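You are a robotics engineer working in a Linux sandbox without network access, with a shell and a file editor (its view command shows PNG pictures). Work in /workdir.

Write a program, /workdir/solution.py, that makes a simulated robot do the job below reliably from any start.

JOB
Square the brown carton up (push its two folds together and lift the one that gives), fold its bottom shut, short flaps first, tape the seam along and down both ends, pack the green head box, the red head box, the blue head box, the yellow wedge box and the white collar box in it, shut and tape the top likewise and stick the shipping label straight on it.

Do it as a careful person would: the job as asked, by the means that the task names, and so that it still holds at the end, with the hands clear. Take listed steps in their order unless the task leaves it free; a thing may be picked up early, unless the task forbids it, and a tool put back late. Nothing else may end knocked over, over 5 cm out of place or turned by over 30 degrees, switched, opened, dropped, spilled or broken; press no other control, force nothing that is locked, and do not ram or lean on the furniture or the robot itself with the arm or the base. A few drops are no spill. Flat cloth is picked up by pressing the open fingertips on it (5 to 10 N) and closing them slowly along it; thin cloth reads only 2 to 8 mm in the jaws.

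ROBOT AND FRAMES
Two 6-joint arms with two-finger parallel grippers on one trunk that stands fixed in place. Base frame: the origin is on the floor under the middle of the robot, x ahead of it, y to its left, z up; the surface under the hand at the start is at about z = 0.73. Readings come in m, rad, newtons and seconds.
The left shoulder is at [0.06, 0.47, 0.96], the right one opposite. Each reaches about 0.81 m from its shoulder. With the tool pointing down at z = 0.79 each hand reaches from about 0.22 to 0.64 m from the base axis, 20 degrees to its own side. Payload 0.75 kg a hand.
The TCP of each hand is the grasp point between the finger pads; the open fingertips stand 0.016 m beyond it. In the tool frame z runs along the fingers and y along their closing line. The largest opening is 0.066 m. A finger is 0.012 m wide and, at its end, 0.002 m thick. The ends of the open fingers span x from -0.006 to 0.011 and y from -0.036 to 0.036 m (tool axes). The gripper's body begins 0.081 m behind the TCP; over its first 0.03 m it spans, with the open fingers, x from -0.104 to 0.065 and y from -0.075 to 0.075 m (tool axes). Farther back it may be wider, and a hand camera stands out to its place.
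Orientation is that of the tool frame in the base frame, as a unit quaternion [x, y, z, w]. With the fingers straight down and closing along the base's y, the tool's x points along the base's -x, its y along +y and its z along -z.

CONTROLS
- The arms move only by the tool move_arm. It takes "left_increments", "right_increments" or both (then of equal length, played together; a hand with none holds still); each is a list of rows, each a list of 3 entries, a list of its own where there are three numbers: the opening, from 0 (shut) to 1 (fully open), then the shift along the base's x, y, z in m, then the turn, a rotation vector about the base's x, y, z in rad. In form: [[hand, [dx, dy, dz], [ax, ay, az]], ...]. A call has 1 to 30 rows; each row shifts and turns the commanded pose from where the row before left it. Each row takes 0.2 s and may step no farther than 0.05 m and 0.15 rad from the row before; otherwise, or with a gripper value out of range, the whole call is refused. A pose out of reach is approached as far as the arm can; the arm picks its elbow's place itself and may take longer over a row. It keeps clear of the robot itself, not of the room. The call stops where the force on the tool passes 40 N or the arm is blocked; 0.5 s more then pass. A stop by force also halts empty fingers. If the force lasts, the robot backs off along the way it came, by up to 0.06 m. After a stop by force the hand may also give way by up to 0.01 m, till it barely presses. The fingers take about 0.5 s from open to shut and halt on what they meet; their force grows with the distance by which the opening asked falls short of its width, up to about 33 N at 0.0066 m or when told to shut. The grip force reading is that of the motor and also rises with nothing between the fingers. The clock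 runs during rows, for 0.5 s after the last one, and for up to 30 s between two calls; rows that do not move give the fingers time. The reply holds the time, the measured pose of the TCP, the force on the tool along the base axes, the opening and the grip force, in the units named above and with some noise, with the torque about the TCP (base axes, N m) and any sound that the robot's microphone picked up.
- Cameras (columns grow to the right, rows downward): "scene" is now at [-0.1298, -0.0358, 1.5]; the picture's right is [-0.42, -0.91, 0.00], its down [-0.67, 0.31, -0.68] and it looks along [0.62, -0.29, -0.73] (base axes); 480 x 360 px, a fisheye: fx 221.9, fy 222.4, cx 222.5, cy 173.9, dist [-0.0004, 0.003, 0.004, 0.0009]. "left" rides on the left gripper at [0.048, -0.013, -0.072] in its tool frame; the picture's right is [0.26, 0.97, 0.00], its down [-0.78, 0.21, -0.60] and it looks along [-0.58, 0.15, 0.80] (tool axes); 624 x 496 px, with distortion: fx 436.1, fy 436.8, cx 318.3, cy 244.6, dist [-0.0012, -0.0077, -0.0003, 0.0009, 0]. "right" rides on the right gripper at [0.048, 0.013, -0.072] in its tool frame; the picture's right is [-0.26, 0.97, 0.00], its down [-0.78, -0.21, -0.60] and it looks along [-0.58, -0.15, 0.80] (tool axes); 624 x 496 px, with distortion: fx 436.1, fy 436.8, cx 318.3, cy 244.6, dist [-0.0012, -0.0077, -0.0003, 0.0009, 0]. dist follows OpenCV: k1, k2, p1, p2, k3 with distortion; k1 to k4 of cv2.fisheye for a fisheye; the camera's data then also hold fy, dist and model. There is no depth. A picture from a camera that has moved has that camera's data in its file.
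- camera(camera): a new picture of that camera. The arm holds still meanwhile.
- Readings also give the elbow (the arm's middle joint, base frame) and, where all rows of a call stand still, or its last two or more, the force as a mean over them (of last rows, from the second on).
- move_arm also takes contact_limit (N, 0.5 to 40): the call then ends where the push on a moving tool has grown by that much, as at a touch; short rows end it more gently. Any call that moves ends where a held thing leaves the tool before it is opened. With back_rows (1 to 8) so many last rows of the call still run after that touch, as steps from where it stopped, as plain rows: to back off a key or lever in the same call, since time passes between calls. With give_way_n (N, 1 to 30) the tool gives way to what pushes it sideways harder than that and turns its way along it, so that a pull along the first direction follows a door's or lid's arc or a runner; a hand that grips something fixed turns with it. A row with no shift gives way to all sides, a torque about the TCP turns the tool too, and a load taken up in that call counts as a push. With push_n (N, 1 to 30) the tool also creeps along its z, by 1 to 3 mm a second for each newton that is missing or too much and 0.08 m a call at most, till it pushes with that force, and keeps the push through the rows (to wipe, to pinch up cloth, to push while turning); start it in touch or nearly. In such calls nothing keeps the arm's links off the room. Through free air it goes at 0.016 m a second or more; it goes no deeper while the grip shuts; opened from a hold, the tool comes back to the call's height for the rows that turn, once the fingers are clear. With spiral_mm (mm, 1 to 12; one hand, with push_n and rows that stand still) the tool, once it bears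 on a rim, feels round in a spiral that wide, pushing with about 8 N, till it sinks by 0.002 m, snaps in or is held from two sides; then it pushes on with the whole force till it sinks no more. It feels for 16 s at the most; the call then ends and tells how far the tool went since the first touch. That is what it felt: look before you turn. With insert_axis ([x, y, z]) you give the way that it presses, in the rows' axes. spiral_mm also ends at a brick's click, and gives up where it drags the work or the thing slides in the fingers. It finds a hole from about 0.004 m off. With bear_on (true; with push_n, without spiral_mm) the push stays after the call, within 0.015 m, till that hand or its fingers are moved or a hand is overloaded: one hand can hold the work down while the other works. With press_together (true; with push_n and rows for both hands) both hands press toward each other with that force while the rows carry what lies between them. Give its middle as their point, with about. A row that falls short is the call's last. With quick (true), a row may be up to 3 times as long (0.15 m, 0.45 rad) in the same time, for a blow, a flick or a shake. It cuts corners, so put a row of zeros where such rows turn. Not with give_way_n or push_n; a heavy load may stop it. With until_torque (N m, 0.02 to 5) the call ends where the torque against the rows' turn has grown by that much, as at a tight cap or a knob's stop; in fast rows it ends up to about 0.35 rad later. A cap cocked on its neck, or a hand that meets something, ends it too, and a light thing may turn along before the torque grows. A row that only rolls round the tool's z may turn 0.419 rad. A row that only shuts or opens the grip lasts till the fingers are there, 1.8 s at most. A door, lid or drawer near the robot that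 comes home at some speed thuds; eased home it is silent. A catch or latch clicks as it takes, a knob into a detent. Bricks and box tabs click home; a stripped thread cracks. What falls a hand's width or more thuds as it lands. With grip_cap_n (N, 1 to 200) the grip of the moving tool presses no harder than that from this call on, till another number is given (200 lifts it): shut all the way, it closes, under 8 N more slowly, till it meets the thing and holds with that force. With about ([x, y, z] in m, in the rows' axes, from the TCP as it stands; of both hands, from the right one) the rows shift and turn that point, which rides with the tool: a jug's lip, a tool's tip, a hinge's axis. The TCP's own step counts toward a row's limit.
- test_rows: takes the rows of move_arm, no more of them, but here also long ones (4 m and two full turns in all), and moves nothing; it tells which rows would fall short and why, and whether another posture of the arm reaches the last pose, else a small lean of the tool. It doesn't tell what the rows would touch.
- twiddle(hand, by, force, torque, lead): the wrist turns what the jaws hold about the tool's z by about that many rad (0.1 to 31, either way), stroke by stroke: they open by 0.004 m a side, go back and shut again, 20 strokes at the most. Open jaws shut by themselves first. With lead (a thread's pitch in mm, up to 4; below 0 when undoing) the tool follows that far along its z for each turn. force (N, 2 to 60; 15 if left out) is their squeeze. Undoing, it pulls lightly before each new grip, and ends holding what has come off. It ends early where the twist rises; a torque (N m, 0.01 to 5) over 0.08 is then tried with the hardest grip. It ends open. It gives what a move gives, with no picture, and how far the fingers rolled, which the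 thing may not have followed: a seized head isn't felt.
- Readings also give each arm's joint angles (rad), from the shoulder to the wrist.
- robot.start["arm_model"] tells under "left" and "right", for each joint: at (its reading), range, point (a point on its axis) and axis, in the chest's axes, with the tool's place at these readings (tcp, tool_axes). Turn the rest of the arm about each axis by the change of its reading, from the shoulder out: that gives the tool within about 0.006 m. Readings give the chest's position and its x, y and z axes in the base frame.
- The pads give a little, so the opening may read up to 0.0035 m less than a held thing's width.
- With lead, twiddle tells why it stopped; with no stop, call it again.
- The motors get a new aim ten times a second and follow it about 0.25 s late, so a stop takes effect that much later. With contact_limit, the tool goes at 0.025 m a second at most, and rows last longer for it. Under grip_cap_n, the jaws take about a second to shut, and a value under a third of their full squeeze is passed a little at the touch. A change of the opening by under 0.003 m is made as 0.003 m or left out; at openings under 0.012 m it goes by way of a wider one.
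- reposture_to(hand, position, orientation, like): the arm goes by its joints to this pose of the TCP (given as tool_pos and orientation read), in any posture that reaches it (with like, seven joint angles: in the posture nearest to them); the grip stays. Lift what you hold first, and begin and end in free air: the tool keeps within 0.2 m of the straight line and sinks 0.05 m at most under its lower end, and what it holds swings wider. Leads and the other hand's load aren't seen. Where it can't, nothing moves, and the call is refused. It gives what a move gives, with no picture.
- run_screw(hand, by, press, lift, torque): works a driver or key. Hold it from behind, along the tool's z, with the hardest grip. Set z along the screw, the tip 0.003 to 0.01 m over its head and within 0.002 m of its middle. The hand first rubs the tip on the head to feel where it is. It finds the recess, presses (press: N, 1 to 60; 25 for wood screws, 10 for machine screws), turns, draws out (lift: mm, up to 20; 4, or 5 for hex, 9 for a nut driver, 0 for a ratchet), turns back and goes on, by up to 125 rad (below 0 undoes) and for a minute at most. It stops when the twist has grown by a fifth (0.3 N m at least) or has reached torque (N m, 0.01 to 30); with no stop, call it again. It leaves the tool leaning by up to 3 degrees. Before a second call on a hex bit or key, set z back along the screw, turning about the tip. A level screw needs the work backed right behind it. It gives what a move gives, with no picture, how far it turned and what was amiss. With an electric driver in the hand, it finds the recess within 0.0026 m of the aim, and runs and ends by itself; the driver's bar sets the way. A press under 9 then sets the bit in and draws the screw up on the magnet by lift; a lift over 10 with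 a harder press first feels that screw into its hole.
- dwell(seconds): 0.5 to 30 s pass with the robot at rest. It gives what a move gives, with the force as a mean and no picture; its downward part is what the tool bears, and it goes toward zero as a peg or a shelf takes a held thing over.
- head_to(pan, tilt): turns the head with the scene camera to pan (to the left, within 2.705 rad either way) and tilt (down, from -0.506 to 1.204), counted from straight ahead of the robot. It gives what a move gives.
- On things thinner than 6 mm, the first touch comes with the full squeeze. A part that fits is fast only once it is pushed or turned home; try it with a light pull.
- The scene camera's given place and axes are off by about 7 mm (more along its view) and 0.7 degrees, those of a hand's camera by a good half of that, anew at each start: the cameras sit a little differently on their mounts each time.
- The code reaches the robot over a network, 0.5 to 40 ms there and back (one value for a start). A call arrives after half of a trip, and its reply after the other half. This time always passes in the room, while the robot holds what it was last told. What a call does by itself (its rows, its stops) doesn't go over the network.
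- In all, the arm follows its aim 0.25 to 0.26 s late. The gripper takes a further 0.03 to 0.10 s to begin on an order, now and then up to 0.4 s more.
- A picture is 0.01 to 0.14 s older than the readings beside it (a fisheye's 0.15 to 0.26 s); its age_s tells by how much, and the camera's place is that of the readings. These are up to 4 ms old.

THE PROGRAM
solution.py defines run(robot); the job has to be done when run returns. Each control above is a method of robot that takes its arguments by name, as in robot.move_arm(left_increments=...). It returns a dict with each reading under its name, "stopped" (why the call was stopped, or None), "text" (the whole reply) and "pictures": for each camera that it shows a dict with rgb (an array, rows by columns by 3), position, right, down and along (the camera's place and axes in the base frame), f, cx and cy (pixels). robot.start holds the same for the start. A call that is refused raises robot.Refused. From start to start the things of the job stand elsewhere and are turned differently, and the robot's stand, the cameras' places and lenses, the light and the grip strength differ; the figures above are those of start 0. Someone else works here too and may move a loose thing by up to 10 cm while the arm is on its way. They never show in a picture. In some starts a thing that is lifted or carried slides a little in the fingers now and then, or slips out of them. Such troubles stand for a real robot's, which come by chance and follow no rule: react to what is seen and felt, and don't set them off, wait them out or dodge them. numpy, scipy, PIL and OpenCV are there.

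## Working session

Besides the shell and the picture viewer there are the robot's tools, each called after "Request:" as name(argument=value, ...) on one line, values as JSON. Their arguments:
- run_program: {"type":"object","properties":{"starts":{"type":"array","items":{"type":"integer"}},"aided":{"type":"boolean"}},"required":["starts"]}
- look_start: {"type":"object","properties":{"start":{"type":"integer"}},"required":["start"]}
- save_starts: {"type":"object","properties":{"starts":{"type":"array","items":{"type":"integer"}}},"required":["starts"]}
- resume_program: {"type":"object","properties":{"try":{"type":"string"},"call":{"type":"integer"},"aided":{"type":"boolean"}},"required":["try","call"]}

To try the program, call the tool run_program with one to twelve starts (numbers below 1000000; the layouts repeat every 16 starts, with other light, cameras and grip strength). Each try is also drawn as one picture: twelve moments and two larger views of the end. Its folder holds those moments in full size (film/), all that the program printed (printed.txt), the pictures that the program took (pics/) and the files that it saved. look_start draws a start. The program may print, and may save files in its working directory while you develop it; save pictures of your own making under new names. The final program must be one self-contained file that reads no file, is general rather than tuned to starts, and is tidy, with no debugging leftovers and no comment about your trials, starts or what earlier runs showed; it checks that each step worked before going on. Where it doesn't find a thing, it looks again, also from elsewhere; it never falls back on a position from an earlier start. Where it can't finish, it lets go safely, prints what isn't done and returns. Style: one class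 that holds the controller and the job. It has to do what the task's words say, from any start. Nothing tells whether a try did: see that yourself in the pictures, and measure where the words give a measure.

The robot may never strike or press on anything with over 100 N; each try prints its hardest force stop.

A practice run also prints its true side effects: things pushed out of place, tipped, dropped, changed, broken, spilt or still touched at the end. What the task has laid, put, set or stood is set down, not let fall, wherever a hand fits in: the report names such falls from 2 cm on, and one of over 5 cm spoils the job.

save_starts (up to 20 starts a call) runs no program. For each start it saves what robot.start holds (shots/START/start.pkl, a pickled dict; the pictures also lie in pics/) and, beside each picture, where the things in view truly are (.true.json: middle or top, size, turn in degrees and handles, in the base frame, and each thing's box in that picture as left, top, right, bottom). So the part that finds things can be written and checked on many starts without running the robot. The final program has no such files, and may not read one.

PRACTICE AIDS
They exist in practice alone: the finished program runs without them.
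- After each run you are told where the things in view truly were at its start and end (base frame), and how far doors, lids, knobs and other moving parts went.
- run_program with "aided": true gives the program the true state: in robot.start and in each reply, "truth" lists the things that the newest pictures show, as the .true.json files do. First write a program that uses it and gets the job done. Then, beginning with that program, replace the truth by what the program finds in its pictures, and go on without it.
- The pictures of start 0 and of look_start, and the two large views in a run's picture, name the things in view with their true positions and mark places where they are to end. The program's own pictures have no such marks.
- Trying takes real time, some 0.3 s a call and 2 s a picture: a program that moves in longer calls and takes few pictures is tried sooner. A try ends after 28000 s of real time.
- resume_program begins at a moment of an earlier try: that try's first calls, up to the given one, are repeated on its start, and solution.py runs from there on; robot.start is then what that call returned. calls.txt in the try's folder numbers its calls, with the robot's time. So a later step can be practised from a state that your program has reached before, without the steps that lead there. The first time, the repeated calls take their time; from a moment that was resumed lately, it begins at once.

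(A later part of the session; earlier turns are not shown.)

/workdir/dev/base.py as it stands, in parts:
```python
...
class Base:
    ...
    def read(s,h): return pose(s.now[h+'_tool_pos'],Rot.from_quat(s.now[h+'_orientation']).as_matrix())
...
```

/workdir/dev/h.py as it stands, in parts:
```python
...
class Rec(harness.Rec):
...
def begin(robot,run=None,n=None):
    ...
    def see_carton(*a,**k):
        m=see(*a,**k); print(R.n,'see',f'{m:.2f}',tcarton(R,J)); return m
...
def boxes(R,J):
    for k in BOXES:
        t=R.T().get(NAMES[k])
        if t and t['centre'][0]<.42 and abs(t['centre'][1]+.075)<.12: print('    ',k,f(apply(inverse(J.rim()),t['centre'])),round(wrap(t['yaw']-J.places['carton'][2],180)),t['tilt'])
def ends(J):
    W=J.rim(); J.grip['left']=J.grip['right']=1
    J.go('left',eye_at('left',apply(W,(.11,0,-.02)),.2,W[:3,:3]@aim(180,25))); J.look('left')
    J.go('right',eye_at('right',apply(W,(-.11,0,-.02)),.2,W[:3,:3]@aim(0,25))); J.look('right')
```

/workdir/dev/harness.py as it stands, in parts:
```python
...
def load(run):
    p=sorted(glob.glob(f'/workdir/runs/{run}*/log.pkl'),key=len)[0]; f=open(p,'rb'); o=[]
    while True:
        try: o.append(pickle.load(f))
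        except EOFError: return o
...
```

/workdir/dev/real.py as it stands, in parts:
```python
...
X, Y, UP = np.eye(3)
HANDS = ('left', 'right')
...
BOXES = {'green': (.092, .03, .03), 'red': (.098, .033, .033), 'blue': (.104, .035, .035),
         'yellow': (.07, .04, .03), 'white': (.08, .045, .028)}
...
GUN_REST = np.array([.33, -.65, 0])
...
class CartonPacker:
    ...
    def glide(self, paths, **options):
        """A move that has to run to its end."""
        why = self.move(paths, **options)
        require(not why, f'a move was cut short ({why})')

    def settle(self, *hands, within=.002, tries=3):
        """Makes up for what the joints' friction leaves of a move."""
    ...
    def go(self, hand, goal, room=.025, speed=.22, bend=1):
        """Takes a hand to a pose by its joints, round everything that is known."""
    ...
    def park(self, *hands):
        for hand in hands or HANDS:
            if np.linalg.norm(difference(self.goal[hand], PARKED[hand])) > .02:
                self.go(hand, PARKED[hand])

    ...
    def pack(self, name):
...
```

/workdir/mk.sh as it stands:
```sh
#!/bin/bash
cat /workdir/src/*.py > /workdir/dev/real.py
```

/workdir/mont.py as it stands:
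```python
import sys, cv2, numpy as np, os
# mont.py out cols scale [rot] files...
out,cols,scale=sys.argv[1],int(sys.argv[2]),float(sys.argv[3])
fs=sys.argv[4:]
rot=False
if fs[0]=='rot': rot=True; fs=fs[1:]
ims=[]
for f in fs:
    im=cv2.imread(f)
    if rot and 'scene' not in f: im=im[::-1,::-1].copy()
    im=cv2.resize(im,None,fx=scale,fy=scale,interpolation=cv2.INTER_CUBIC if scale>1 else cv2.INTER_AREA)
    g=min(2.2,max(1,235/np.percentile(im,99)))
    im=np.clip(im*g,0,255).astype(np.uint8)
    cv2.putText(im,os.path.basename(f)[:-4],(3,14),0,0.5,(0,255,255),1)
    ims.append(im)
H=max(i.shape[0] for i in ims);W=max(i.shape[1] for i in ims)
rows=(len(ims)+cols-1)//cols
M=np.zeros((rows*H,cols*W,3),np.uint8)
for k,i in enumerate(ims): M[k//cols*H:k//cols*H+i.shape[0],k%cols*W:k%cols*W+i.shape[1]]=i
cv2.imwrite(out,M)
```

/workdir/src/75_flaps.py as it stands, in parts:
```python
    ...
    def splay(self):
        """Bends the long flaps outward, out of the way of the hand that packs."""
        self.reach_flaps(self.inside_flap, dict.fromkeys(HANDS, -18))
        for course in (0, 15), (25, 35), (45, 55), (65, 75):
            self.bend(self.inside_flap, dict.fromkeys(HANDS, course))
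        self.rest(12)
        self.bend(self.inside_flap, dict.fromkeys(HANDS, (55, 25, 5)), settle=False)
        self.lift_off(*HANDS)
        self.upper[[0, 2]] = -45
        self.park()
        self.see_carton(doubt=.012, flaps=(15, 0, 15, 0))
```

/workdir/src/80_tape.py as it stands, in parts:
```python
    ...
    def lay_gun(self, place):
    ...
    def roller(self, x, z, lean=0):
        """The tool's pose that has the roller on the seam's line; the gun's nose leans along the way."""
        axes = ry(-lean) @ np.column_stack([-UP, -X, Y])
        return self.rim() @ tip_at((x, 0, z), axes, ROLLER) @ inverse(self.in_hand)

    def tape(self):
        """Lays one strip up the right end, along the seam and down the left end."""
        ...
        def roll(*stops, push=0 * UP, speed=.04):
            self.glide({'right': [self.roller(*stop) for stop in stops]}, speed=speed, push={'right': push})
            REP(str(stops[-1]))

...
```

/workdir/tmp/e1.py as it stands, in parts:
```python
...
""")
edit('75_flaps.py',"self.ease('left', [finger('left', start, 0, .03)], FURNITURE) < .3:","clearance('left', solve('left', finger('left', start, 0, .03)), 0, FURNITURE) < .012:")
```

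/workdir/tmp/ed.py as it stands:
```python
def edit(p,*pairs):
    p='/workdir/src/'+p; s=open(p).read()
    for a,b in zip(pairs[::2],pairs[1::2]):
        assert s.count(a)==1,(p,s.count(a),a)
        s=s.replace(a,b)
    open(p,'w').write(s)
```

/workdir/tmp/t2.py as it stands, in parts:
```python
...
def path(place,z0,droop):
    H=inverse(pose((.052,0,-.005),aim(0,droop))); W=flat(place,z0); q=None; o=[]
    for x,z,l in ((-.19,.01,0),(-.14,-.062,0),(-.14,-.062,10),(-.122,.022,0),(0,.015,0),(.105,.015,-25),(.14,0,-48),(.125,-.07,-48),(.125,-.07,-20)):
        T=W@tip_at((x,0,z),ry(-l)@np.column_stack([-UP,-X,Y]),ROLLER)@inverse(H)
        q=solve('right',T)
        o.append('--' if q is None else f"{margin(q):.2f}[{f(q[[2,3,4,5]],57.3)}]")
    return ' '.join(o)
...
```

```bash
cd /workdir && cat src/80_tape.py src/85_pack.py; cat p.sh q.sh v.sh z.sh; cat tmp/ed.py; cat dev/dr.py; ls runs | tail -20
```

```text
    # Taping. The gun hangs nose down from the right hand and goes from right to left.

    def hold_gun(self, in_hand):
        self.in_hand, self.contact['right'] = in_hand, apply(in_hand, ROLLER)
        self.load['right'] = np.column_stack([apply(in_hand, GUN_BALLS[:, :3]), GUN_BALLS[:, 3]])
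        self.weight['right'] = (apply(in_hand, (.1, .01, 0)), 5.)

    @staticmethod
    def gun_arc(place):
        """The tool's poses as the gun, with its nose on the table, swings in the fingers till it leans on the hand."""
        gun = flat(place, TABLE + GUN_HEIGHT)
        nose, axes = apply(gun, (.24, 0, -GUN_HEIGHT)), (gun @ GUN_GRIP)[:3, :3]
        arm = apply(gun, GUN_GRIP[:3, 3]) - nose
        return [pose(nose + rotation(gun[:3, 1] * a) @ arm, axes) for a in np.linspace(0, math.radians(GUN_SWING + 4), 6)]

    def gun_place(self, place):
        """The place, turned a little about the grip if the wrist cannot turn that far."""
        trials = [np.r_[place[:2] + ((rz(place[2]) - rz(place[2] + turn)) @ GUN_GRIP[:3, 3])[:2], place[2] + turn]
                  for turn in (0, 4, -4, 8, -8, 12)]
        return max(trials, key=lambda trial: min(self.ease('right', self.gun_arc(trial)), .06))

    def take_gun(self):
        for _ in range(6):
            expected = self.places['gun']
            self.grip['right'] = 1.
            self.go('right', eye_at('right', apply(flat(expected), (.09, 0, GUN_HEIGHT)), .24, aim(expected[2])))
            if not self.refind(self.look('right'), 'gun'):
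                self.seek('gun')
            if np.linalg.norm((self.places['gun'] - expected) / (.02, .02, 12)) > 1:
                continue
            grasp, *arc = self.gun_arc(self.gun_place(self.places['gun']))
            self.grip['right'] = .7
            self.go('right', shifted(grasp, UP * .07))
            self.settle('right', tries=2)
            if not self.move({'right': grasp}, speed=.08):
                self.settle('right', tries=3)
                self.jaws('right', 0)
                if .017 < self.width('right') < .028:
                    self.hold_gun(GUN_HELD)
                    REP('gripped')
                    self.glide({'right': arc}, speed=.05)
                    REP('swung')
                    self.glide({'right': shifted(arc[-1], UP * .03)})
                    del self.places['gun']
                    return
                self.jaws('right', .045)
            self.glide({'right': shifted(grasp, UP * .07)})
        raise RuntimeError('the tape gun could not be picked up')

    def lay_gun(self, place):
        place = self.gun_place(place)
        arc = self.gun_arc(place)[::-1]
        self.go('right', shifted(arc[0], UP * .03), room=.015)
        self.settle('right', within=.004, tries=1)
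        self.glide({'right': arc}, speed=.06)
        REP('laid')
        self.contact['right'] = TIP
        self.let_go('right', .05)
        self.places['gun'] = place
        self.glide({'right': shifted(arc[-1], UP * .07)})

    def see_gun(self, *cameras):
        """Measures how the gun sits in the hand."""
        def in_hand(x):
            return nudged(self.in_hand @ pose(GUN_GRIP[:3, 3]), x) @ pose(-GUN_GRIP[:3, 3])

        def model(x):
            return gun_layers(tool @ in_hand(x))

        views, tool = [self.look(camera) for camera in cameras], self.tool('right')
        x = search(views, model, np.zeros(6), (.015, 0, 0, 0, 0, 0), 3)
        self.hold_gun(in_hand(fit(views, model, x, (.01, .001, .001, .01, .005, .01))[0]))

    def roller(self, x, z, lean=0):
        """The tool's pose that has the roller on the seam's line; the gun's nose leans along the way."""
        axes = ry(-lean) @ np.column_stack([-UP, -X, Y])
        return self.rim() @ tip_at((x, 0, z), axes, ROLLER) @ inverse(self.in_hand)

    def tape(self):
        """Lays one strip up the right end, along the seam and down the left end."""
        rim = self.rim()
        along = rim[:3, 0]

        def both_flaps(z, x=.07):
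            return rim @ tip_at((x, 0, z), aim(180, 45))

        def far_flap(z):
            return rim @ tip_at((.084, -.048, z), aim(139, 59))

        def roll(*stops, push=0 * UP, speed=.04):
            self.glide({'right': [self.roller(*stop) for stop in stops]}, speed=speed, push={'right': push})
            REP(str(stops[-1]))

        self.grip['left'] = 1.
        self.go('right', self.roller(-.155, .01, -8))
        self.go('left', both_flaps(.09))
        self.see_gun('scene')
        MARK('gun seen')
        self.glide({'left': both_flaps(.07)})
        self.settle('left', tries=2)
        self.glide({'left': both_flaps(.004)}, speed=.04, push={'left': -UP * 16})
        self.sounds = ''
        for force in 13, 16:
            roll((-.142, 0, -8), (-.142, -.064, -8))
            self.settle('right')
            roll((-.125, -.064, -5), push=along * force)
            self.rest(1)
            roll((-.125, -.008, -5), push=along * force, speed=.03)
            roll((-.127, .008, -5), push=along * 4, speed=.03)
            if 'rip' in self.sounds:
                break
        roll((-.12, .024, -3), (-.098, .024, 2))
        self.settle('right')
        roll((-.098, .016, 2), push=-UP * 7)
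        roll((-.07, .016, 6), (-.01, .016, 6), push=-UP * 7)
        self.glide({'left': both_flaps(.03)}, speed=.04)
        self.grip['left'] = 0.
        self.glide({'left': [both_flaps(.04, .1), far_flap(.035)]})
        self.settle('left', tries=2)
        self.glide({'left': far_flap(.004)}, speed=.04, push={'left': -UP * 18})
        MARK('half')
        roll((.07, .016, 6), (.108, .016, 0), push=-UP * 7)
        roll((.122, .021, -18), (.132, .01, -36), (.134, -.008, -54))
        self.settle('right')
        roll((.127, -.009, -54), push=-along * 8.5)
        roll((.127, -.058, -55), push=-along * 8.5, speed=.03)
        MARK('down')
        roll((.15, -.05, -45), (.15, .04, -20), (.12, .13, -10), speed=.05)
        self.glide({'left': far_flap(.06)})
        self.upper[:] = 90

    # Packing.

    def stowing(self, hand, name):
        """The poses by which a hand takes a box down into the carton."""
        lane, lean, under = LANES[name]
        rim, side = self.rim(), np.sign(lean)
        edge = side * BOXES[name][1] / 2
        end = (rim @ pose((.01, lane - edge, under + .005 - HEIGHT), rx(lean))
               @ pose((0, edge, GRIP_HEIGHTS[name]), aim(90 + 90 * SIDE[hand], PACKING_TILT)))

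        def over(height, tilt):
            return shifted(end, UP * (TABLE + height - end[2, 3]) - rim[:3, 1] * side * .015) @ turned(ry(-tilt))

        return [over(.205, 12), over(.13, 4), over(.08 + under, 0), shifted(end, UP * .012), end]

    def see_packed(self, hand, name):
        """Tells whether a box lies in its lane."""
        def model(place):
            return box_layers(name, place, TABLE + .007 + under)

        (lane, _, under), view = LANES[name], self.look(hand)
        place = np.r_[apply(self.rim(), (.01, lane, 0))[:2], self.places['carton'][2]]
        place = search([view], model, place, (.012, .012, 9), 3)
        print('#packed', name, round(match(view, model(place)), 2), (apply(inverse(self.rim()), [*place[:2], 0])[:2] * 1000).round())
        return match(view, model(place)) > .5

    def pack(self, name):
        way = self.pick(name, lambda place: self.packing_grips(name, place))
        if way is None:
            require(self.set_aside(name), f'the {TITLES[name]} cannot be reached')
            way = self.pick(name, lambda place: self.packing_grips(name, place))
        hand = way[0]
        del self.places[name]
        above, *entry, end = self.stowing(hand, name)
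        self.go(hand, above, room=.015)
        self.settle(hand, within=.003, tries=2)
        self.glide({hand: entry}, speed=.1)
        self.settle(hand, tries=2)
        REP('low')
        self.glide({hand: shifted(end, -UP * .002)}, speed=.04)
        self.let_go(hand, BOXES[name][1] + .008)
        REP('open')
        self.glide({hand: [shifted(end, UP * .04), entry[0], above]}, speed=.1)
        self.jaws(hand, JAW, 1)
        return self.see_packed(hand, name)
#!/bin/bash
R=$(ls -d /workdir/runs/${RUN}* | tail -1); echo $R $(date +%T); grep -v '^          ' $R/printed.txt | grep -v 'changed by as much as was asked' | cut -c1-${W:-220}
#!/bin/bash
W=260 /workdir/p.sh | sed 's/L([^R]*R(/R(/; s/ held(.*//' | grep -v '^#' | tail -${1:-40}
#!/bin/bash
# v.sh cols scale [first [count]] : montage of the newest run's pictures
rm -f /workdir/tmp/a.png; R=$(ls -d /workdir/runs/${RUN}* | tail -1); F=($(ls $R/pics/*.png | grep -v '/000_' | grep -E "${ONLY:-.}"))
python3 /workdir/mont.py /workdir/tmp/a.png $1 $2 rot ${F[@]:${3:-0}:${4:-99}}
#!/bin/bash
# z.sh x y w h scale [first [count]] : zoomed crops of the newest run's scene pictures
R=$(ls -d /workdir/runs/${RUN}* | tail -1); F=($(ls $R/pics/*.png | grep -v '/000_' | grep -E "${ONLY:-scene}"))
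python3 - $1 $2 $3 $4 $5 ${F[@]:${6:-0}:${7:-99}} <<'P'
import sys,cv2,numpy as np,os
x,y,w,h=map(int,sys.argv[1:5]); s=float(sys.argv[5]); o=[]
for f in sys.argv[6:]:
    im=cv2.imread(f)
    if 'scene' not in f: im=im[::-1,::-1]
    im=cv2.resize(im[y:y+h,x:x+w],None,fx=s,fy=s,interpolation=cv2.INTER_CUBIC); im=np.clip(im*min(2.2,max(1,235/np.percentile(im,99))),0,255).astype(np.uint8)
    cv2.putText(im,os.path.basename(f)[:3],(3,14),0,.5,(0,255,255)); o.append(im)
c=max(1,min(len(o),int(1400//(w*s)))); o+=[o[0]*0]*(-len(o)%c)
cv2.imwrite('/workdir/tmp/a.png',np.vstack([np.hstack(o[i:i+c]) for i in range(0,len(o),c)]))
P
def edit(p,*pairs):
    p='/workdir/src/'+p; s=open(p).read()
    for a,b in zip(pairs[::2],pairs[1::2]):
        assert s.count(a)==1,(p,s.count(a),a)
        s=s.replace(a,b)
    open(p,'w').write(s)
"""ideal-kinematics stand-in: python3 dev/dr.py [v]"""
import sys,re,os,io,contextlib; sys.dont_write_bytecode=True; sys.path.insert(0,'/workdir/dev')
import h; from h import *
class Dry:
    class Refused(Exception): pass
    def __init__(s): s.start=s.state=pickle.load(open('/workdir/shots/0/start.pkl','rb')); s.worst={}; s.t=0; s.last=.022
    def bind(s,J): s.J=J; s.state=dict(J.reply); s.cmd=dict(J.sent); s.state.pop('truth',None)
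    def q(s,h): return np.delete(np.array(s.state[h+'_joint angles']),2)
    def put(s,h,T,q):
        J=s.J; s.state=dict(s.state); s.cmd[h]=T
        q2=q-(J.order(h,q)-q+J.error(h,q)); T=forward(h,q2)@inverse(forward(h,q))@T
        s.state[h+'_tool_pos']=T[:3,3]; s.state[h+'_orientation']=Rotation.from_matrix(T[:3,:3]).as_quat(); s.state[h+'_joint angles']=np.insert(q2,2,0); s.state['stopped']=None; s.state['text']=''; s.state['time_s']=round(s.t)
    def move_arm(s,**kw):
        s.t+=.5+.2*max(len(kw.get(h+'_increments',[])) for h in HANDS)
        where='/'.join(f'{f.name}:{f.lineno}' for f in traceback.extract_stack() if 'real' in f.filename and f.name not in('play','move','glide','send'))
        for h in HANDS:
            for i,(g,d,a) in enumerate(kw.get(h+'_increments',[])):
                assert np.linalg.norm(d)<=.05 and np.linalg.norm(a)<=.15 and 0<=g<=1,(g,d,a)
                T=moved(s.cmd[h],np.r_[d,a]); q0=s.q(h); q=solve(h,T,q0)
                assert q is not None and margin(q)>-.05,('DRY out of reach',where,h,i,T[:3,3],None if q is None else np.degrees(q).round())
                m=min(margin(q),abs(q[4])-.1)
                if m<.1 and m<s.worst.get((where,h),(9,))[0]: s.worst[where,h]=(round(m,2),np.degrees(q).round())
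                if np.abs(q-q0).max()>.6: print('DRY jump',where,h,np.degrees(q0).round(),np.degrees(q).round())
                s.put(h,T,q); s.state[h+'_width']=max(g*.066,s.between(h) if g==0 else 0)
        return s.state
    def between(s,h):
        J=s.J; p=s.cmd[h][:3,3]
        if len(J.load[h]): return s.last
        for k,q in J.places.items():
            if k in BOXES and np.linalg.norm(p-np.r_[q[:2],.75])<.035: s.last=BOXES[k][1]; return s.last
            if k=='gun' and np.linalg.norm(p-np.r_[q[:2],.755])<.07: s.last=.022; return .022
        return 0
    def reposture_to(s,hand,position,orientation,like):
        T=pose(position,Rotation.from_quat(orientation).as_matrix()); s.put(hand,T,solve(hand,T,np.delete(like,2))); return s.state
    def dwell(s,**kw): s.t+=kw['seconds']; return s.state
    def head_to(s,**kw): return s.state
if __name__=='__main__':
    os.makedirs('/tmp/dry',exist_ok=True); os.chdir('/tmp/dry'); h.DRY=True; import x
    D=Dry(); b=io.StringIO()
    try:
        with contextlib.redirect_stdout(b): x.run(D)
        print('dry ok',D.t)
    finally:
        print('\n'.join(l for l in b.getvalue().split('\n') if 'DRY' in l or l.startswith('#') or len(sys.argv)>1))
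        for k,v in D.worst.items(): print('tight',*k,*v)
060_start4
061_start1
062_start1
063_start1
064_start1
065_start1
066_start1
067_start1
068_start1
069_start1
070_start1
071_start1
072_start1
073_start1
074_start1
075_start1
076_start1
077_start1
078_start1
079_start1
```

```bash
cd /workdir && cat tmp/t9.py; echo ------; cat tmp/t7.py; echo -----; cat tmp/tc.py; RUN=079 ./q.sh 30
```

```text
from t7 import *
import itertools
def flank(tilt,roll): return cos(tilt)-sin(tilt)*(.15*abs(cos(roll))+.4*abs(sin(roll)))
def prep(place,z0):
    W=flat(place,z0); G=[];A=[]
    S=[(-.01,.015,6),(.02,.015,6),(.05,.015,6),(.08,.015,4),(.108,.015,0),(.122,.02,-18),(.131,.01,-36),(.133,-.008,-54),(.125,-.035,-55),(.125,-.06,-55),(.15,-.05,-45),(.15,.04,-20)]
    for x,z,l in S:
        Gp=W@tip_at((x,0,z),ry(-l)@np.column_stack([-UP,-X,Y]),ROLLER); T=Gp@inverse(H); q=solve('right',T)
        if q is not None: A.append(np.column_stack(arm_balls('right',q,hand_balls(.022))))
        G+= [(Gp@pose(ROLL),np.array([.05,.05,.029])),(Gp@pose((.21,-.015,0)),np.array([.038,.035,.031]))]
    return W,G,np.vstack(A)
def evl(P,sh,tilt,roll,tip):
    W,G,A=P; T=W@tip_at(tip,aim(sh,tilt,roll)); q=solve('left',T)
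    if q is None: return -99,0,0,0
    p,r=arm_balls('left',q,hand_balls(0.))
    return (.594-np.linalg.norm(T[:3,3]-T[:3,2]*TOOL-SHOULDER['left']))*1000,(distances(p,G)-r).min()*1000,(np.linalg.norm(p[:,None]-A[:,:3],axis=2)-r[:,None]-A[:,3]).min()*1000,np.degrees(abs(q[4]))
if __name__=='__main__':
 for place,z0 in (((.29,-.245,100),.902),((.29,-.23,103),.902),((.305,-.225,103),.828)):
  P=prep(place,z0); print(place,'now',np.round(evl(P,148,58,-65,(.088,-.056,.002))),np.round(ev(place,z0,-6,-54)[:3]))
  for lo in (.3,.4,.5):
    res=[]
    for sh,tilt,roll,x,y in itertools.product(range(120,171,8),range(30,71,4),range(-130,131,10),(.06,.075,.09),(-.056,)):
        if lo<=flank(tilt,roll)<lo+.1:
            e=evl(P,sh,tilt,roll,(x,y,.002)); res.append((min(e[0]/2,e[1],e[2]/2,e[3]-10),sh,tilt,roll,x,round(flank(tilt,roll),2),np.round(e)))
    res.sort(key=lambda r:-r[0]); [print('  ',r[1:]) for r in res[:3]]
------
import sys; sys.path.insert(0,'/workdir/dev')
from h import *
H=GUN_HELD; load=np.column_stack([apply(H,GUN_BALLS[:,:3]),GUN_BALLS[:,3]])
def stops(pn,pf): return [(-.15,.01,pn),(-.14,-.06,pn),(-.125,-.06,pn),(-.125,-.03,pn),(-.125,.008,pn),(-.1,.015,pn),(-.01,.015,-8),(.05,.015,-25),(.08,.015,-36),(.105,.015,-46),(.125,.008,pf+3),(.132,-.008,pf),(.126,-.035,pf),(.126,-.06,pf)]
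def ev(place,z0,pn,pf,sh=148,roll=-40,tilt=66,tip=(.08,-.058,.002)):
    W=flat(place,z0); q=None; far=9; q5=999; lim=999; ob=9; arms=9; gun=9
    Ts=[W@tip_at((.07,0,.002),aim(180,45)),W@tip_at(tip,aim(sh,tilt,roll))]
    left=min(.594-np.linalg.norm(T[:3,3]-T[:3,2]*TOOL-SHOULDER['left']) for T in Ts)
    if left<0: return -99,0,0,0,0,0,0
    LB=[arm_balls('left',solve('left',T),hand_balls(w)) for T,w in zip(Ts,(.066,.01))]
    for x,z,l in stops(pn,pf):
        T=W@tip_at((x,0,z),ry(-l)@np.column_stack([-UP,-X,Y]),ROLLER)@inverse(H)
        far=min(far,.594-np.linalg.norm(T[:3,3]-T[:3,2]*TOOL-SHOULDER['right']))
        r=solve('right',T)
        if r is None: continue
        if q is not None: r[[3,5]]+=2*np.pi*np.round((q-r)[[3,5]]/2/np.pi)
        q=r; q5=min(q5,np.degrees(q[4])); lim=min(lim,175-np.abs(np.degrees(q[[3,5]])).max(),178-np.degrees(q[2]),np.degrees(q[1]+1.815),126-np.degrees(q[4]))
        p,rad=arm_balls('right',q,hand_balls(.022)); ob=min(ob,(distances(p,FURNITURE)-rad).min())
        P,Rr=LB[int(x>0)]; arms=min(arms,(np.linalg.norm(p[:,None]-P,axis=2)-rad[:,None]-Rr).min())
        g=apply(T,load[:,:3]); gun=min(gun,(np.linalg.norm(g[:,None]-P,axis=2)-load[:,3:]-Rr).min())
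    return far*1000,q5,lim,left*1000,ob*1000,arms*1000,gun*1000
def score(e): return min(e[0]/10,(e[1]-8)/3,e[2]/7,e[3]/10,e[4]/10)
def job(a):
    z0,pn,pf,sh=a
    res=sorted(((score(ev((x,y,h),z0,pn,pf,sh)),x,y,h) for x in (.29,.305,.32,.335,.35) for y in (-.29,-.27,-.25,-.23,-.21) for h in range(94,112,3)),reverse=True)
    return '\n'.join(f"{z0} near{pn} far{pf} side{sh} {np.round(b,3)} {np.round(ev(b[1:],z0,pn,pf,sh))}" for b in res[:2])
if __name__=='__main__':
 from multiprocessing import Pool
 for r in Pool(2).map(job,[(z0,pn,pf,sh) for z0 in (.902,.828) for pn in (-4,-8) for pf in (-54,) for sh in (148,156)]): print(r)
 for sh in (148,156,164):
  for roll in (-20,-40,-60,-80): print(sh,roll,np.round(ev((.32,-.23,102),.828,-6,-54,sh,roll)))
-----
import sys; sys.path.insert(0,'/workdir/dev')
from h import *
run=sys.argv[1]; a,b=map(int,sys.argv[2:4])
for n,name,kw,r in load(run):
    if a<=n<=b and 'truth' in r:
        class T:
            def T(s): return {t['name']:t for t in r['truth']}
        try:
            C,sh,fl=harness.true_carton(T()); x=C[:3,0]*np.sign(C[1,0]); print(n,name[:6],f(C[:3,3]),f'h{bearing(x):.1f} t{np.degrees(np.arccos(min(1,np.abs(C[2,:3]).max()))):.1f}',{k:round(v) for k,v in fl.items()},'L',f(r.get('left_wrist_force',[]),1),'R',f(r.get('right_wrist_force',[]),1),r.get('heard',''))
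        except Exception as e: print(n,name,'?')
/workdir/runs/079_start1 16:53:44
   [259] heard rip
0 7 roller(-128 0 -38) psi-11 ax(-5 100 -0) est-true(15 1 -0)
   [261] heard snap
-5 7 roller(-127 -1 -44) psi-10 ax(4 100 -2) est-true(12 5 2)
   [267] heard rip
-5 9 roller(-126 -1 -45) psi-11 ax(3 100 -2) est-true(20 5 4)
   [269] heard snap
5 7 roller(-129 -7 -45) psi-10 ax(-10 99 -3) est-true(13 9 4)
   [274] heard rip
5 9 roller(-129 -4 -44) psi-12 ax(-15 99 -2) est-true(25 7 5)
   [276] heard snap
   [277] right hand SHORT row 6 (row 6: joint 6 at its end (1 is at the shoulder); short by 0.009 m and 0.017 rad)
FAILED RuntimeError('a move was cut short (right hand out of reach, approached as far as the arm can)') ['run:11', 'glide:742', 'require:567']
```

```bash
cd /workdir/tmp && python3 - <<'E'
from ed import edit
edit('75_flaps.py',"for course in (0, 15), (25, 35), (45, 55), (65, 75):","for course in (0, 15), (25, 35), (45, 56):",
"dict.fromkeys(HANDS, (55, 25, 5))","dict.fromkeys(HANDS, (40, 20, 5))","self.upper[[0, 2]] = -45","self.upper[[0, 2]] = -32")
s=open('/workdir/src/80_tape.py').read()
a=s.index("        self.sounds = ''\n        for force in 13, 16:"); b=s.index("        roll((-.12, .024, -3)")
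s=s[:a]+'''        roll((-.142, 0, -8), (-.142, -.043, -8), speed=.08)
        self.settle('right')
        dab((-.126, -.043, -6), along)
        dab((-.126, -.028, -6), along)
        dab((-.126, -.012, -6), along)
        roll((-.127, .008, -5), push=along * 4, speed=.03)
'''+s[b:]
a=s.index("        roll((.122, .021, -18)"); b=s.index("        MARK('down')")
s=s[:a]+'''        roll((.122, .021, -18), (.132, .01, -38), (.134, -.012, -57))
        self.settle('right')
        for z in -.014, -.032, -.05:
            dab((.127, z, -58), -along)
'''+s[b:]
s=s.replace("        self.grip['left'] = 1.\n        self.go('right', self.roller(-.155",'''        def dab(stop, way):
            """Presses the roller on, harder each time, till tape is heard to come off the roll."""
            self.sounds = ''
            for force in 8, 11, 14:
                self.glide({'right': self.roller(*stop)}, speed=.03, push={'right': way * force}, wait=3)
                REP(f'{stop} {force}')
                if 'rip' in self.sounds:
                    return True
            return False

        self.grip['left'] = 1.
        self.go('right', self.roller(-.155''')
s=s.replace("roll((-.12, .024, -3), (-.098, .024, 2))","roll((-.12, .024, -3), (-.102, .024, 2))").replace("roll((-.098, .016, 2), push=-UP * 7)","dab((-.102, .016, 2), -UP)")
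open('/workdir/src/80_tape.py','w').write(s)
E
cd /workdir && ./mk.sh && python3 - <<'E'
import sys; sys.path.insert(0,'dev')
from h import *
for n,name,kw,r in load('076_start1'):
    if n in (243,305): print(n,r.get('time_s'))
E
cat > dev/x.py <<'E'
from h import *
def A(robot):
    R,J,mark,rep=begin(robot,'076_start1',243)
    J.tape(); mark('taped'); J.park('left'); J.lay_gun(GUN_REST); J.see_carton(); mark('laid'); ends(J)
def B(robot):
    R,J,mark,rep=begin(robot,'076_start1',305)
    if 'Dry' in str(robot): J.see_packed=lambda *a:True
    J.splay(); mark('splayed')
    for k in BOXES:
        print(k,J.pack(k)); boxes(R,J); mark(k)
    J.park(); J.see_carton(flaps=(10,0,10,0)); boxes(R,J); mark('packed')
def run(robot):
    t=robot.start['time_s']
    (A if t<760 else B)(robot)
E
```

```text
243 399.5
305 None
```

```bash
cd /workdir && python3 - <<'E'
s=open('dev/x.py').read()
s=s[:s.index('def run')]+'''def run(robot):
    t=robot.start.get('time_s')
    if 'Dry' in str(robot): return globals()[os.environ.get('X','A')](robot)
    (A if t else B)(robot)
'''
open('dev/x.py','w').write(s)
E
python3 dev/dr.py; X=B python3 dev/dr.py; cat solution.py
```

```text
dry ok 101.49999999999999

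tight tape:1555/go:808 left 0.05 [62. 32. 79. 15. -9. 16.]
dry ok 148.8

import sys; sys.dont_write_bytecode=True; sys.path.insert(0,'/workdir/dev')
def run(robot):
    import shutil,traceback; shutil.copy('/workdir/dev/x.py','x.py')
    import x
    try: x.run(robot)
    except Exception as e: print('FAILED',repr(e)[:300],[f'{f.name}:{f.lineno}' for f in traceback.extract_tb(e.__traceback__)][1:])
    finally: print(' '*1500+'.')
```

Request:
resume_program(try="076_start1", call=243, aided=true)

```text
start 1: the program ran to its end; ended at 496 s after 45 calls; force stops 0; side effects: none; picture: runs/080_start1/film.png
truly, at the start (base frame, m): brown carton middle [0.399, -0.112, 0.732], turned -81.0 degrees; green head box middle [0.565, 0.11, 0.745], turned -137.0 degrees; brown carton inside top [0.357, -0.118, 0.808], turned -81.0 degrees; red head box middle [0.257, 0.096, 0.746], turned 177.0 degrees; blue head box middle [0.283, 0.256, 0.747], turned -116.0 degrees; yellow wedge box middle [0.432, 0.091, 0.745], turned -81.0 degrees; white collar box middle [0.49, 0.265, 0.744], turned -105.0 degrees; shipping label middle [0.575, -0.041, 0.805], turned -110.0 degrees; brown carton back wall middle [0.423, -0.26, 0.741], turned to 178.0 degrees (shut 90.0, open 0.0); brown carton back bottom flap middle [0.338, -0.273, 0.741], turned to 0.0 degrees (shut 90.0, open 0.0); brown carton front bottom flap middle [0.314, -0.125, 0.732], turned to 0.0 degrees (shut 90.0, open 0.0); brown carton left wall middle [0.393, -0.077, 0.738], turned to 2.0 degrees (shut 90.0, open 0.0); brown carton left bottom flap middle [0.312, -0.09, 0.738], turned to 0.0 degrees (shut 90.0, open 0.0); brown carton back top flap middle [0.508, -0.246, 0.741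], turned to 0.0 degrees (shut 90.0, open 0.0); brown carton front top flap middle [0.484, -0.098, 0.732], turned to 0.0 degrees (shut 90.0, open 0.0); brown carton left top flap middle [0.475, -0.064, 0.738], turned to 0.0 degrees (shut 90.0, open 0.0)
truly, at the end (base frame, m): brown carton middle [0.228, -0.243, 0.854], turned -78.0 degrees; green head box middle [0.551, 0.11, 0.745], turned 150.0 degrees; brown carton inside top [0.303, -0.227, 0.896], turned -78.0 degrees; red head box middle [0.349, 0.185, 0.746], turned -150.0 degrees; blue head box middle [0.283, 0.256, 0.747], turned -116.0 degrees; yellow wedge box middle [0.448, 0.16, 0.745], turned -120.0 degrees; white collar box middle [0.49, 0.265, 0.744], turned -105.0 degrees; shipping label middle [0.575, -0.041, 0.805], turned -110.0 degrees; brown carton right wall middle [0.328, -0.34, 0.854], turned to 87.4 degrees (shut 90.0, open 0.0); brown carton left wall middle [0.281, -0.121, 0.854], turned to 87.4 degrees (shut 90.0, open 0.0); brown carton right bottom flap middle [0.321, -0.302, 0.893], turned to 97.1 degrees (shut 90.0, open 0.0); brown carton left bottom flap middle [0.287, -0.158, 0.895], turned to 95.3 degrees (shut 90.0, open 0.0); brown carton right top flap middle [0.327, -0.34, 0.772], turned to -0.0 degrees (shut 90.0, open 0.0); brown carton left top flap middle [0.281, -0.121, 0.772], turned to 0.0 degrees (shut 90.0, open 0.0); brown carton front bottom flap middle [0.266, -0.235, 0.902], turned to 90.4 degrees (shut 90.0, open 0.0); brown carton back bottom flap middle [0.343, -0.225, 0.902], turned to 90.5 degrees (shut 90.0, open 0.0)
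truly, parts that move: brown carton back wall turns from 90 (shut) to 0 (open) degrees: 178 at the start, 92.6 to 178 on the way, 92.6 at the end; brown carton back bottom flap turns from 90 (shut) to 0 (open) degrees: 0 at the start, 0 to 90.5 on the way, 90.5 at the end; brown carton front bottom flap turns from 90 (shut) to 0 (open) degrees: 0 at the start, 0 to 90.5 on the way, 90.4 at the end; brown carton left wall turns from 90 (shut) to 0 (open) degrees: 2 at the start, 2 to 87.4 on the way, 87.4 at the end; brown carton left bottom flap turns from 90 (shut) to 0 (open) degrees: 0 at the start, 0 to 95.4 on the way, 95.3 at the end; brown carton back top flap turns from 90 (shut) to 0 (open) degrees: 0 at the start, 0 to 0 on the way, 0 at the end; brown carton front top flap turns from 90 (shut) to 0 (open) degrees: 0 at the start, 0 to 0.4 on the way, 0.4 at the end; brown carton left top flap turns from 90 (shut) to 0 (open) degrees: 0 at the start, 0 to 0 on the way, 0 at the end
-true(-12 -6 12) held(45 -4 -8 a-1 -36 7)
272 (0.127, -0.05, -58) 11 L(331 -136 911) e(-1 1 5) F(0 -2 26) w0 R(275 24 969) e(8 -6 -5) F(-2 9 -2) w24 | roller(128 2 -62) psi-54 ax(6 100 -4) est-true(-12 -5 13) held(45 -5 -8 a-1 -36 7)
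273 (0.127, -0.05, -58) 14 L(331 -136 911) e(-1 1 5) F(0 -0 26) w0 R(280 21 970) e(13 -9 -4) F(-0 8 -2) w25 | roller(130 2 -67) psi-51 ax(10 99 -3) est-true(-18 -7 19) held(45 -5 -8 a-1 -35 10)
== down @273 t=459.5 real=146
   [274] heard snap
275 (0.12, 0.13, -10) L(331 -136 911) e(-1 1 5) F(1 -0 27) w0 R(297 -107 1209) e(-1 1 -4) F(0 0 -8) w22 | roller(127 2 125) psi-8 ax(1 100 0) est-true(-7 1 1) held(44 -1 -5 a-1 -38 2)
== taped @276 t=468.6 real=170
281 laid L(295 549 1033) e(-1 -1 0) F(1 0 0) w0 R(388 -651 742) e(5 -1 4) F(1 0 -0) w22 | roller(-499 -171 -146) psi-80 ax(-2 -3 100) est-true(1 20 -76) held(44 -1 -4 a-1 -13 -1)
284 see 0.94 true(304 -230 854 h102 c87 t0) b[90 ? 90 ?] err(-1 0 -0 h-0) est c94 [90 90 90 90]
== laid @284 t=487.6 real=213
                                                                                                                                                                                                                                                                                                                                                                                                                                                                                                                                                                                                                                                                                                                                                                                                                                                                                                                                                                                                                                                                                                                                                                                                                                                                                                                                                                                                                                                                                                                                                            .
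```

Request:
resume_program(try="076_start1", call=305, aided=true)

```text
start 1: the program ran to its end; ended at 542 s after 1 calls; force stops 0; side effects: none; picture: runs/081_start1/film.png
truly, at the start (base frame, m): brown carton middle [0.399, -0.112, 0.732], turned -81.0 degrees; green head box middle [0.565, 0.11, 0.745], turned -137.0 degrees; brown carton inside top [0.357, -0.118, 0.808], turned -81.0 degrees; red head box middle [0.257, 0.096, 0.746], turned 177.0 degrees; blue head box middle [0.283, 0.256, 0.747], turned -116.0 degrees; yellow wedge box middle [0.432, 0.091, 0.745], turned -81.0 degrees; white collar box middle [0.49, 0.265, 0.744], turned -105.0 degrees; shipping label middle [0.575, -0.041, 0.805], turned -110.0 degrees; brown carton back wall middle [0.423, -0.26, 0.741], turned to 178.0 degrees (shut 90.0, open 0.0); brown carton back bottom flap middle [0.338, -0.273, 0.741], turned to 0.0 degrees (shut 90.0, open 0.0); brown carton front bottom flap middle [0.314, -0.125, 0.732], turned to 0.0 degrees (shut 90.0, open 0.0); brown carton left wall middle [0.393, -0.077, 0.738], turned to 2.0 degrees (shut 90.0, open 0.0); brown carton left bottom flap middle [0.312, -0.09, 0.738], turned to 0.0 degrees (shut 90.0, open 0.0); brown carton back top flap middle [0.508, -0.246, 0.741], turned to 0.0 degrees (shut 90.0, open 0.0); brown carton front top flap middle [0.484, -0.098, 0.732], turned to 0.0 degrees (shut 90.0, open 0.0); brown carton left top flap middle [0.475, -0.064, 0.738], turned to 0.0 degrees (shut 90.0, open 0.0)
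truly, at the end (base frame, m): brown carton middle [0.365, -0.07, 0.78], turned -87.0 degrees; green head box middle [0.551, 0.11, 0.745], turned 150.0 degrees; red head box middle [0.349, 0.185, 0.746], turned -150.0 degrees; blue head box middle [0.283, 0.256, 0.747], turned -116.0 degrees; yellow wedge box middle [0.448, 0.16, 0.745], turned -120.0 degrees; white collar box middle [0.49, 0.265, 0.744], turned -105.0 degrees; shipping label middle [0.575, -0.041, 0.805], turned -110.0 degrees; brown carton left top flap middle [0.284, 0.035, 0.862], turned to -0.0 degrees (shut 90.0, open 0.0); brown carton left wall middle [0.284, 0.035, 0.78], turned to 87.4 degrees (shut 90.0, open 0.0); brown carton left bottom flap middle [0.287, -0.003, 0.737], turned to 92.4 degrees (shut 90.0, open 0.0); brown carton front top flap middle [0.365, -0.07, 0.866], turned to 1.3 degrees (shut 90.0, open 0.0); brown carton back top flap middle [0.212, -0.083, 0.866], turned to -1.0 degrees (shut 90.0, open 0.0); brown carton right top flap middle [0.294, -0.188, 0.862], turned to -0.0 degrees (shut 90.0, open 0.0); brown carton back wall middle [0.212, -0.083, 0.78], turned to 92.6 degrees (shut 90.0, open 0.0); brown carton front bottom flap middle [0.327, -0.071, 0.732], turned to 90.2 degrees (shut 90.0, open 0.0); brown carton back bottom flap middle [0.25, -0.081, 0.732], turned to 90.4 degrees (shut 90.0, open 0.0)
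truly, parts that move: brown carton back wall turns from 90 (shut) to 0 (open) degrees: 178 at the start, 92.6 to 178 on the way, 92.6 at the end; brown carton back bottom flap turns from 90 (shut) to 0 (open) degrees: 0 at the start, 0 to 90.5 on the way, 90.4 at the end; brown carton front bottom flap turns from 90 (shut) to 0 (open) degrees: 0 at the start, 0 to 90.5 on the way, 90.2 at the end; brown carton left wall turns from 90 (shut) to 0 (open) degrees: 2 at the start, 2 to 87.4 on the way, 87.4 at the end; brown carton left bottom flap turns from 90 (shut) to 0 (open) degrees: 0 at the start, 0 to 95.5 on the way, 92.4 at the end; brown carton back top flap turns from 90 (shut) to 0 (open) degrees: 0 at the start, -1 to 0 on the way, -1 at the end; brown carton front top flap turns from 90 (shut) to 0 (open) degrees: 0 at the start, 0 to 1.6 on the way, 1.3 at the end; brown carton left top flap turns from 90 (shut) to 0 (open) degrees: 0 at the start, 0 to 0 on the way, -0 at the end
   [244] right hand SHORT row 15 (row 15: joint 5 at its end (1 is at the shoulder); short by 0.009 m and 0.07 rad)
FAILED RuntimeError('the right hand was stopped on its way (right hand out of reach, approached as far as the arm can)') ['run:15', 'A:4', 'tape:1554', 'go:813', 'send:831', 'require:567']
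                                                                                                                                                                                                                                                                                                                                                                                                                                                                                                                                                                                                                                                                                                                                                                                                                                                                                                                                                                                                                                                                                                                                                                                                                                                                                                                                                                                                                                                                                                                                                            .
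```

```bash
cd /workdir && sed -i 's/(A if t else B)/(A if t<450 else B)/' dev/x.py; RUN=080 ./q.sh 60 | sed 's/R([^|]*|/|/'; RUN=080 ONLY='left|right' ./v.sh 2 1
```

```text
/workdir/runs/080_start1 17:04:53
248 see gun roller(-156 -12 21) psi-8 ax(1 100 -3) est-true(1 4 -3)
== gun seen @248 t=413.6 real=33
252 (-0.142, -0.043, -8) | roller(-137 -7 -34) psi-8 ax(-1 100 -2) est-true(0 2 -3)
   [254] heard rip
254 (-0.126, -0.043, -6) 8 | roller(-127 1 -44) psi-9 ax(-1 100 0) est-true(14 3 -1)
   [255] heard rip
255 (-0.126, -0.028, -6) 8 | roller(-128 0 -29) psi-10 ax(-3 100 0) est-true(19 2 -0)
   [256] heard rip
256 (-0.126, -0.012, -6) 8 | roller(-127 1 -14) psi-10 ax(-0 100 -0) est-true(19 3 -0)
257 (-0.127, 0.008, -5) | roller(-123 -10 8) psi-6 ax(1 100 -5) est-true(7 12 1)
258 (-0.102, 0.024, 2) | roller(-109 -12 22) psi-0 ax(2 100 -5) est-true(5 12 1)
   [260] heard rip
260 (-0.102, 0.016, 2) 8 | roller(-107 -9 17) psi1 ax(4 100 -4) est-true(4 6 2)
   [261] heard rip, rip
261 (-0.01, 0.016, 6) | roller(-11 -4 16) psi6 ax(7 100 -0) est-true(-1 3 0)
== half @264 t=438.7 real=99
   [265] heard rip, rip, rip
265 (0.108, 0.016, 0) | roller(111 5 16) psi1 ax(-3 100 2) est-true(-3 -5 -0)
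266 (0.134, -0.012, -57) | roller(136 3 -12) psi-55 ax(1 100 -2) est-true(-1 -0 0)
   [268] heard rip
268 (0.127, -0.014, -58) 8 | roller(130 5 -20) psi-55 ax(4 100 -2) est-true(-7 -6 7)
269 (0.127, -0.032, -58) 8 | roller(129 4 -35) psi-55 ax(5 100 -3) est-true(-8 -5 8)
   [270] heard rip
270 (0.127, -0.032, -58) 11 | roller(129 3 -42) psi-53 ax(6 100 -3) est-true(-12 -6 13)
271 (0.127, -0.05, -58) 8 | roller(128 4 -58) psi-54 ax(8 100 -4) est-true(-12 -6 12)
272 (0.127, -0.05, -58) 11 | roller(128 2 -62) psi-54 ax(6 100 -4) est-true(-12 -5 13)
273 (0.127, -0.05, -58) 14 | roller(130 2 -67) psi-51 ax(10 99 -3) est-true(-18 -7 19)
== down @273 t=459.5 real=146
   [274] heard snap
275 (0.12, 0.13, -10) | roller(127 2 125) psi-8 ax(1 100 0) est-true(-7 1 1)
== taped @276 t=468.6 real=170
281 laid | roller(-499 -171 -146) psi-80 ax(-2 -3 100) est-true(1 20 -76)
284 see 0.94 true(304 -230 854 h102 c87 t0) b[90 ? 90 ?] err(-1 0 -0 h-0) est c94 [90 90 90 90]
== laid @284 t=487.6 real=213
```

View /workdir/tmp/a.png

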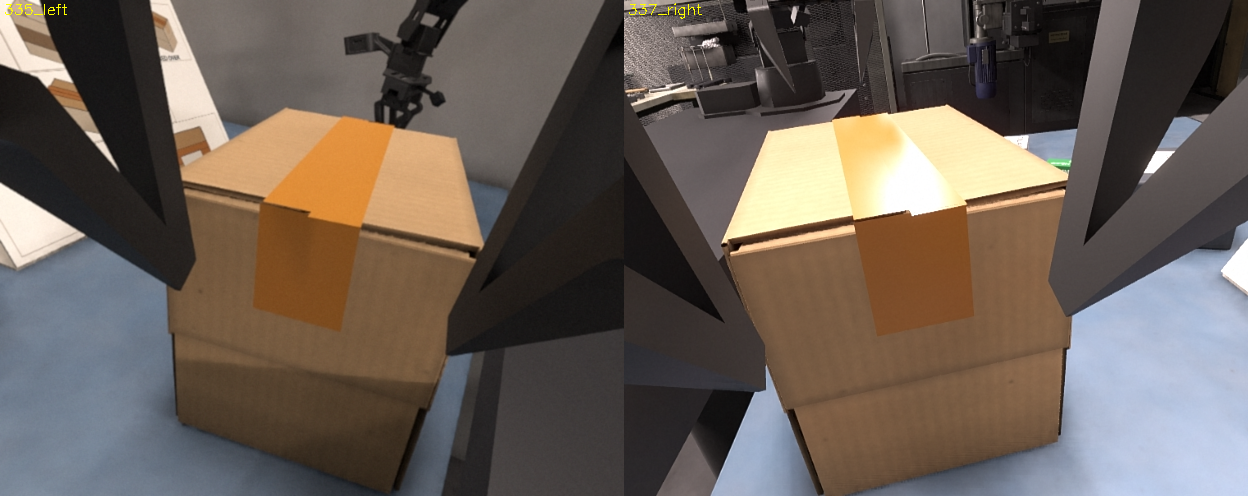

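Request:
resume_program(try="076_start1", call=305, aided=true)

```text
start 1: the program ran to its end; ended at 718 s after 110 calls; force stops 0; side effects: none; picture: runs/082_start1/film.png
truly, at the start (base frame, m): brown carton middle [0.399, -0.112, 0.732], turned -81.0 degrees; green head box middle [0.565, 0.11, 0.745], turned -137.0 degrees; brown carton inside top [0.357, -0.118, 0.808], turned -81.0 degrees; red head box middle [0.257, 0.096, 0.746], turned 177.0 degrees; blue head box middle [0.283, 0.256, 0.747], turned -116.0 degrees; yellow wedge box middle [0.432, 0.091, 0.745], turned -81.0 degrees; white collar box middle [0.49, 0.265, 0.744], turned -105.0 degrees; shipping label middle [0.575, -0.041, 0.805], turned -110.0 degrees; brown carton back wall middle [0.423, -0.26, 0.741], turned to 178.0 degrees (shut 90.0, open 0.0); brown carton back bottom flap middle [0.338, -0.273, 0.741], turned to 0.0 degrees (shut 90.0, open 0.0); brown carton front bottom flap middle [0.314, -0.125, 0.732], turned to 0.0 degrees (shut 90.0, open 0.0); brown carton left wall middle [0.393, -0.077, 0.738], turned to 2.0 degrees (shut 90.0, open 0.0); brown carton left bottom flap middle [0.312, -0.09, 0.738], turned to 0.0 degrees (shut 90.0, open 0.0); brown carton back top flap middle [0.508, -0.246, 0.741], turned to 0.0 degrees (shut 90.0, open 0.0); brown carton front top flap middle [0.484, -0.098, 0.732], turned to 0.0 degrees (shut 90.0, open 0.0); brown carton left top flap middle [0.475, -0.064, 0.738], turned to 0.0 degrees (shut 90.0, open 0.0)
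truly, at the end (base frame, m): brown carton middle [0.373, -0.06, 0.78], turned -85.0 degrees; blue head box middle [0.294, -0.064, 0.755], turned 92.0 degrees; yellow wedge box middle [0.255, -0.066, 0.781], turned -89.0 degrees; white collar box middle [0.329, -0.068, 0.785], turned 90.0 degrees; shipping label middle [0.575, -0.041, 0.805], turned -110.0 degrees; red tape gun middle [0.442, -0.634, 0.759], turned -2.0 degrees
truly, parts that move: brown carton back wall turns from 90 (shut) to 0 (open) degrees: 178 at the start, 92.5 to 178 on the way, 92.5 at the end; brown carton back bottom flap turns from 90 (shut) to 0 (open) degrees: 0 at the start, 0 to 90.2 on the way, 90 at the end; brown carton front bottom flap turns from 90 (shut) to 0 (open) degrees: 0 at the start, 0 to 90.2 on the way, 90 at the end; brown carton left wall turns from 90 (shut) to 0 (open) degrees: 2 at the start, 2 to 87.5 on the way, 87.5 at the end; brown carton left bottom flap turns from 90 (shut) to 0 (open) degrees: 0 at the start, 0 to 92.4 on the way, 89.7 at the end; brown carton back top flap turns from 90 (shut) to 0 (open) degrees: 0 at the start, -64.9 to 0 on the way, -36 at the end; brown carton front top flap turns from 90 (shut) to 0 (open) degrees: 0 at the start, -58 to 1.3 on the way, -32.2 at the end; brown carton left top flap turns from 90 (shut) to 0 (open) degrees: 0 at the start, 0 to 0 on the way, -0 at the end

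#packed yellow 0.0 [15. 61.]
yellow False
     green 9 58 -77 2 3
     red 9 -40 -75 -2 0
     blue 10 9 -73 1 0
     yellow 8 47 -47 0 3
== yellow @395 t=684.3 real=245
397 refind white left True 495 264 75 err 5,-1,-0
408 low L(321 -78 795) e(-9 -9 6) F(-7 -2 11) w44 R(215 -696 1033) e(-2 1 0) F(-0 -1 -0) w0 | true(280 -75 780 h97 c88 t0) t[-32 -0 ? ?] err(6 -3 0 h-4) est c84 [-49 0 -31 0]
410 open L(327 -72 775) e(-3 -3 -0) F(-4 -2 12) w53 R(215 -696 1033) e(-2 1 0) F(1 0 -0) w0 | true(296 -71 780 h95 c88 t0) t[-32 -0 ? ?] err(-10 -8 0 h-2) est c84 [-49 0 -31 0]
#packed white 0.94 [ 11. -45.]
white True
     green 17 40 -77 1 3
     red 12 -58 -75 -4 0
     blue 14 -9 -73 -1 0
     yellow 14 30 -47 -2 3
     white 9 -43 -43 -3 3
== white @413 t=713.0 real=290
415 see 0.75 true(373 17 780 h0 c90 t0) t[? ? ? ?] err(-70 -87 0 h93) est c87 [-69 0 -39 0]
     green 10 58 -77 1 3
     blue 7 9 -73 -1 0
     yellow 7 48 -47 -2 3
     white 1 -26 -43 -3 3
== packed @415 t=717.9 real=299
                                                                                                                                                                                                                                                                                                                                                                                                                                                                                                                                                                                                                                                                                                                                                                                                                                                                                                                                                                                                                                                                                                                                                                                                                                                                                                                                                                                                                                                           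                                                                                                 .
```

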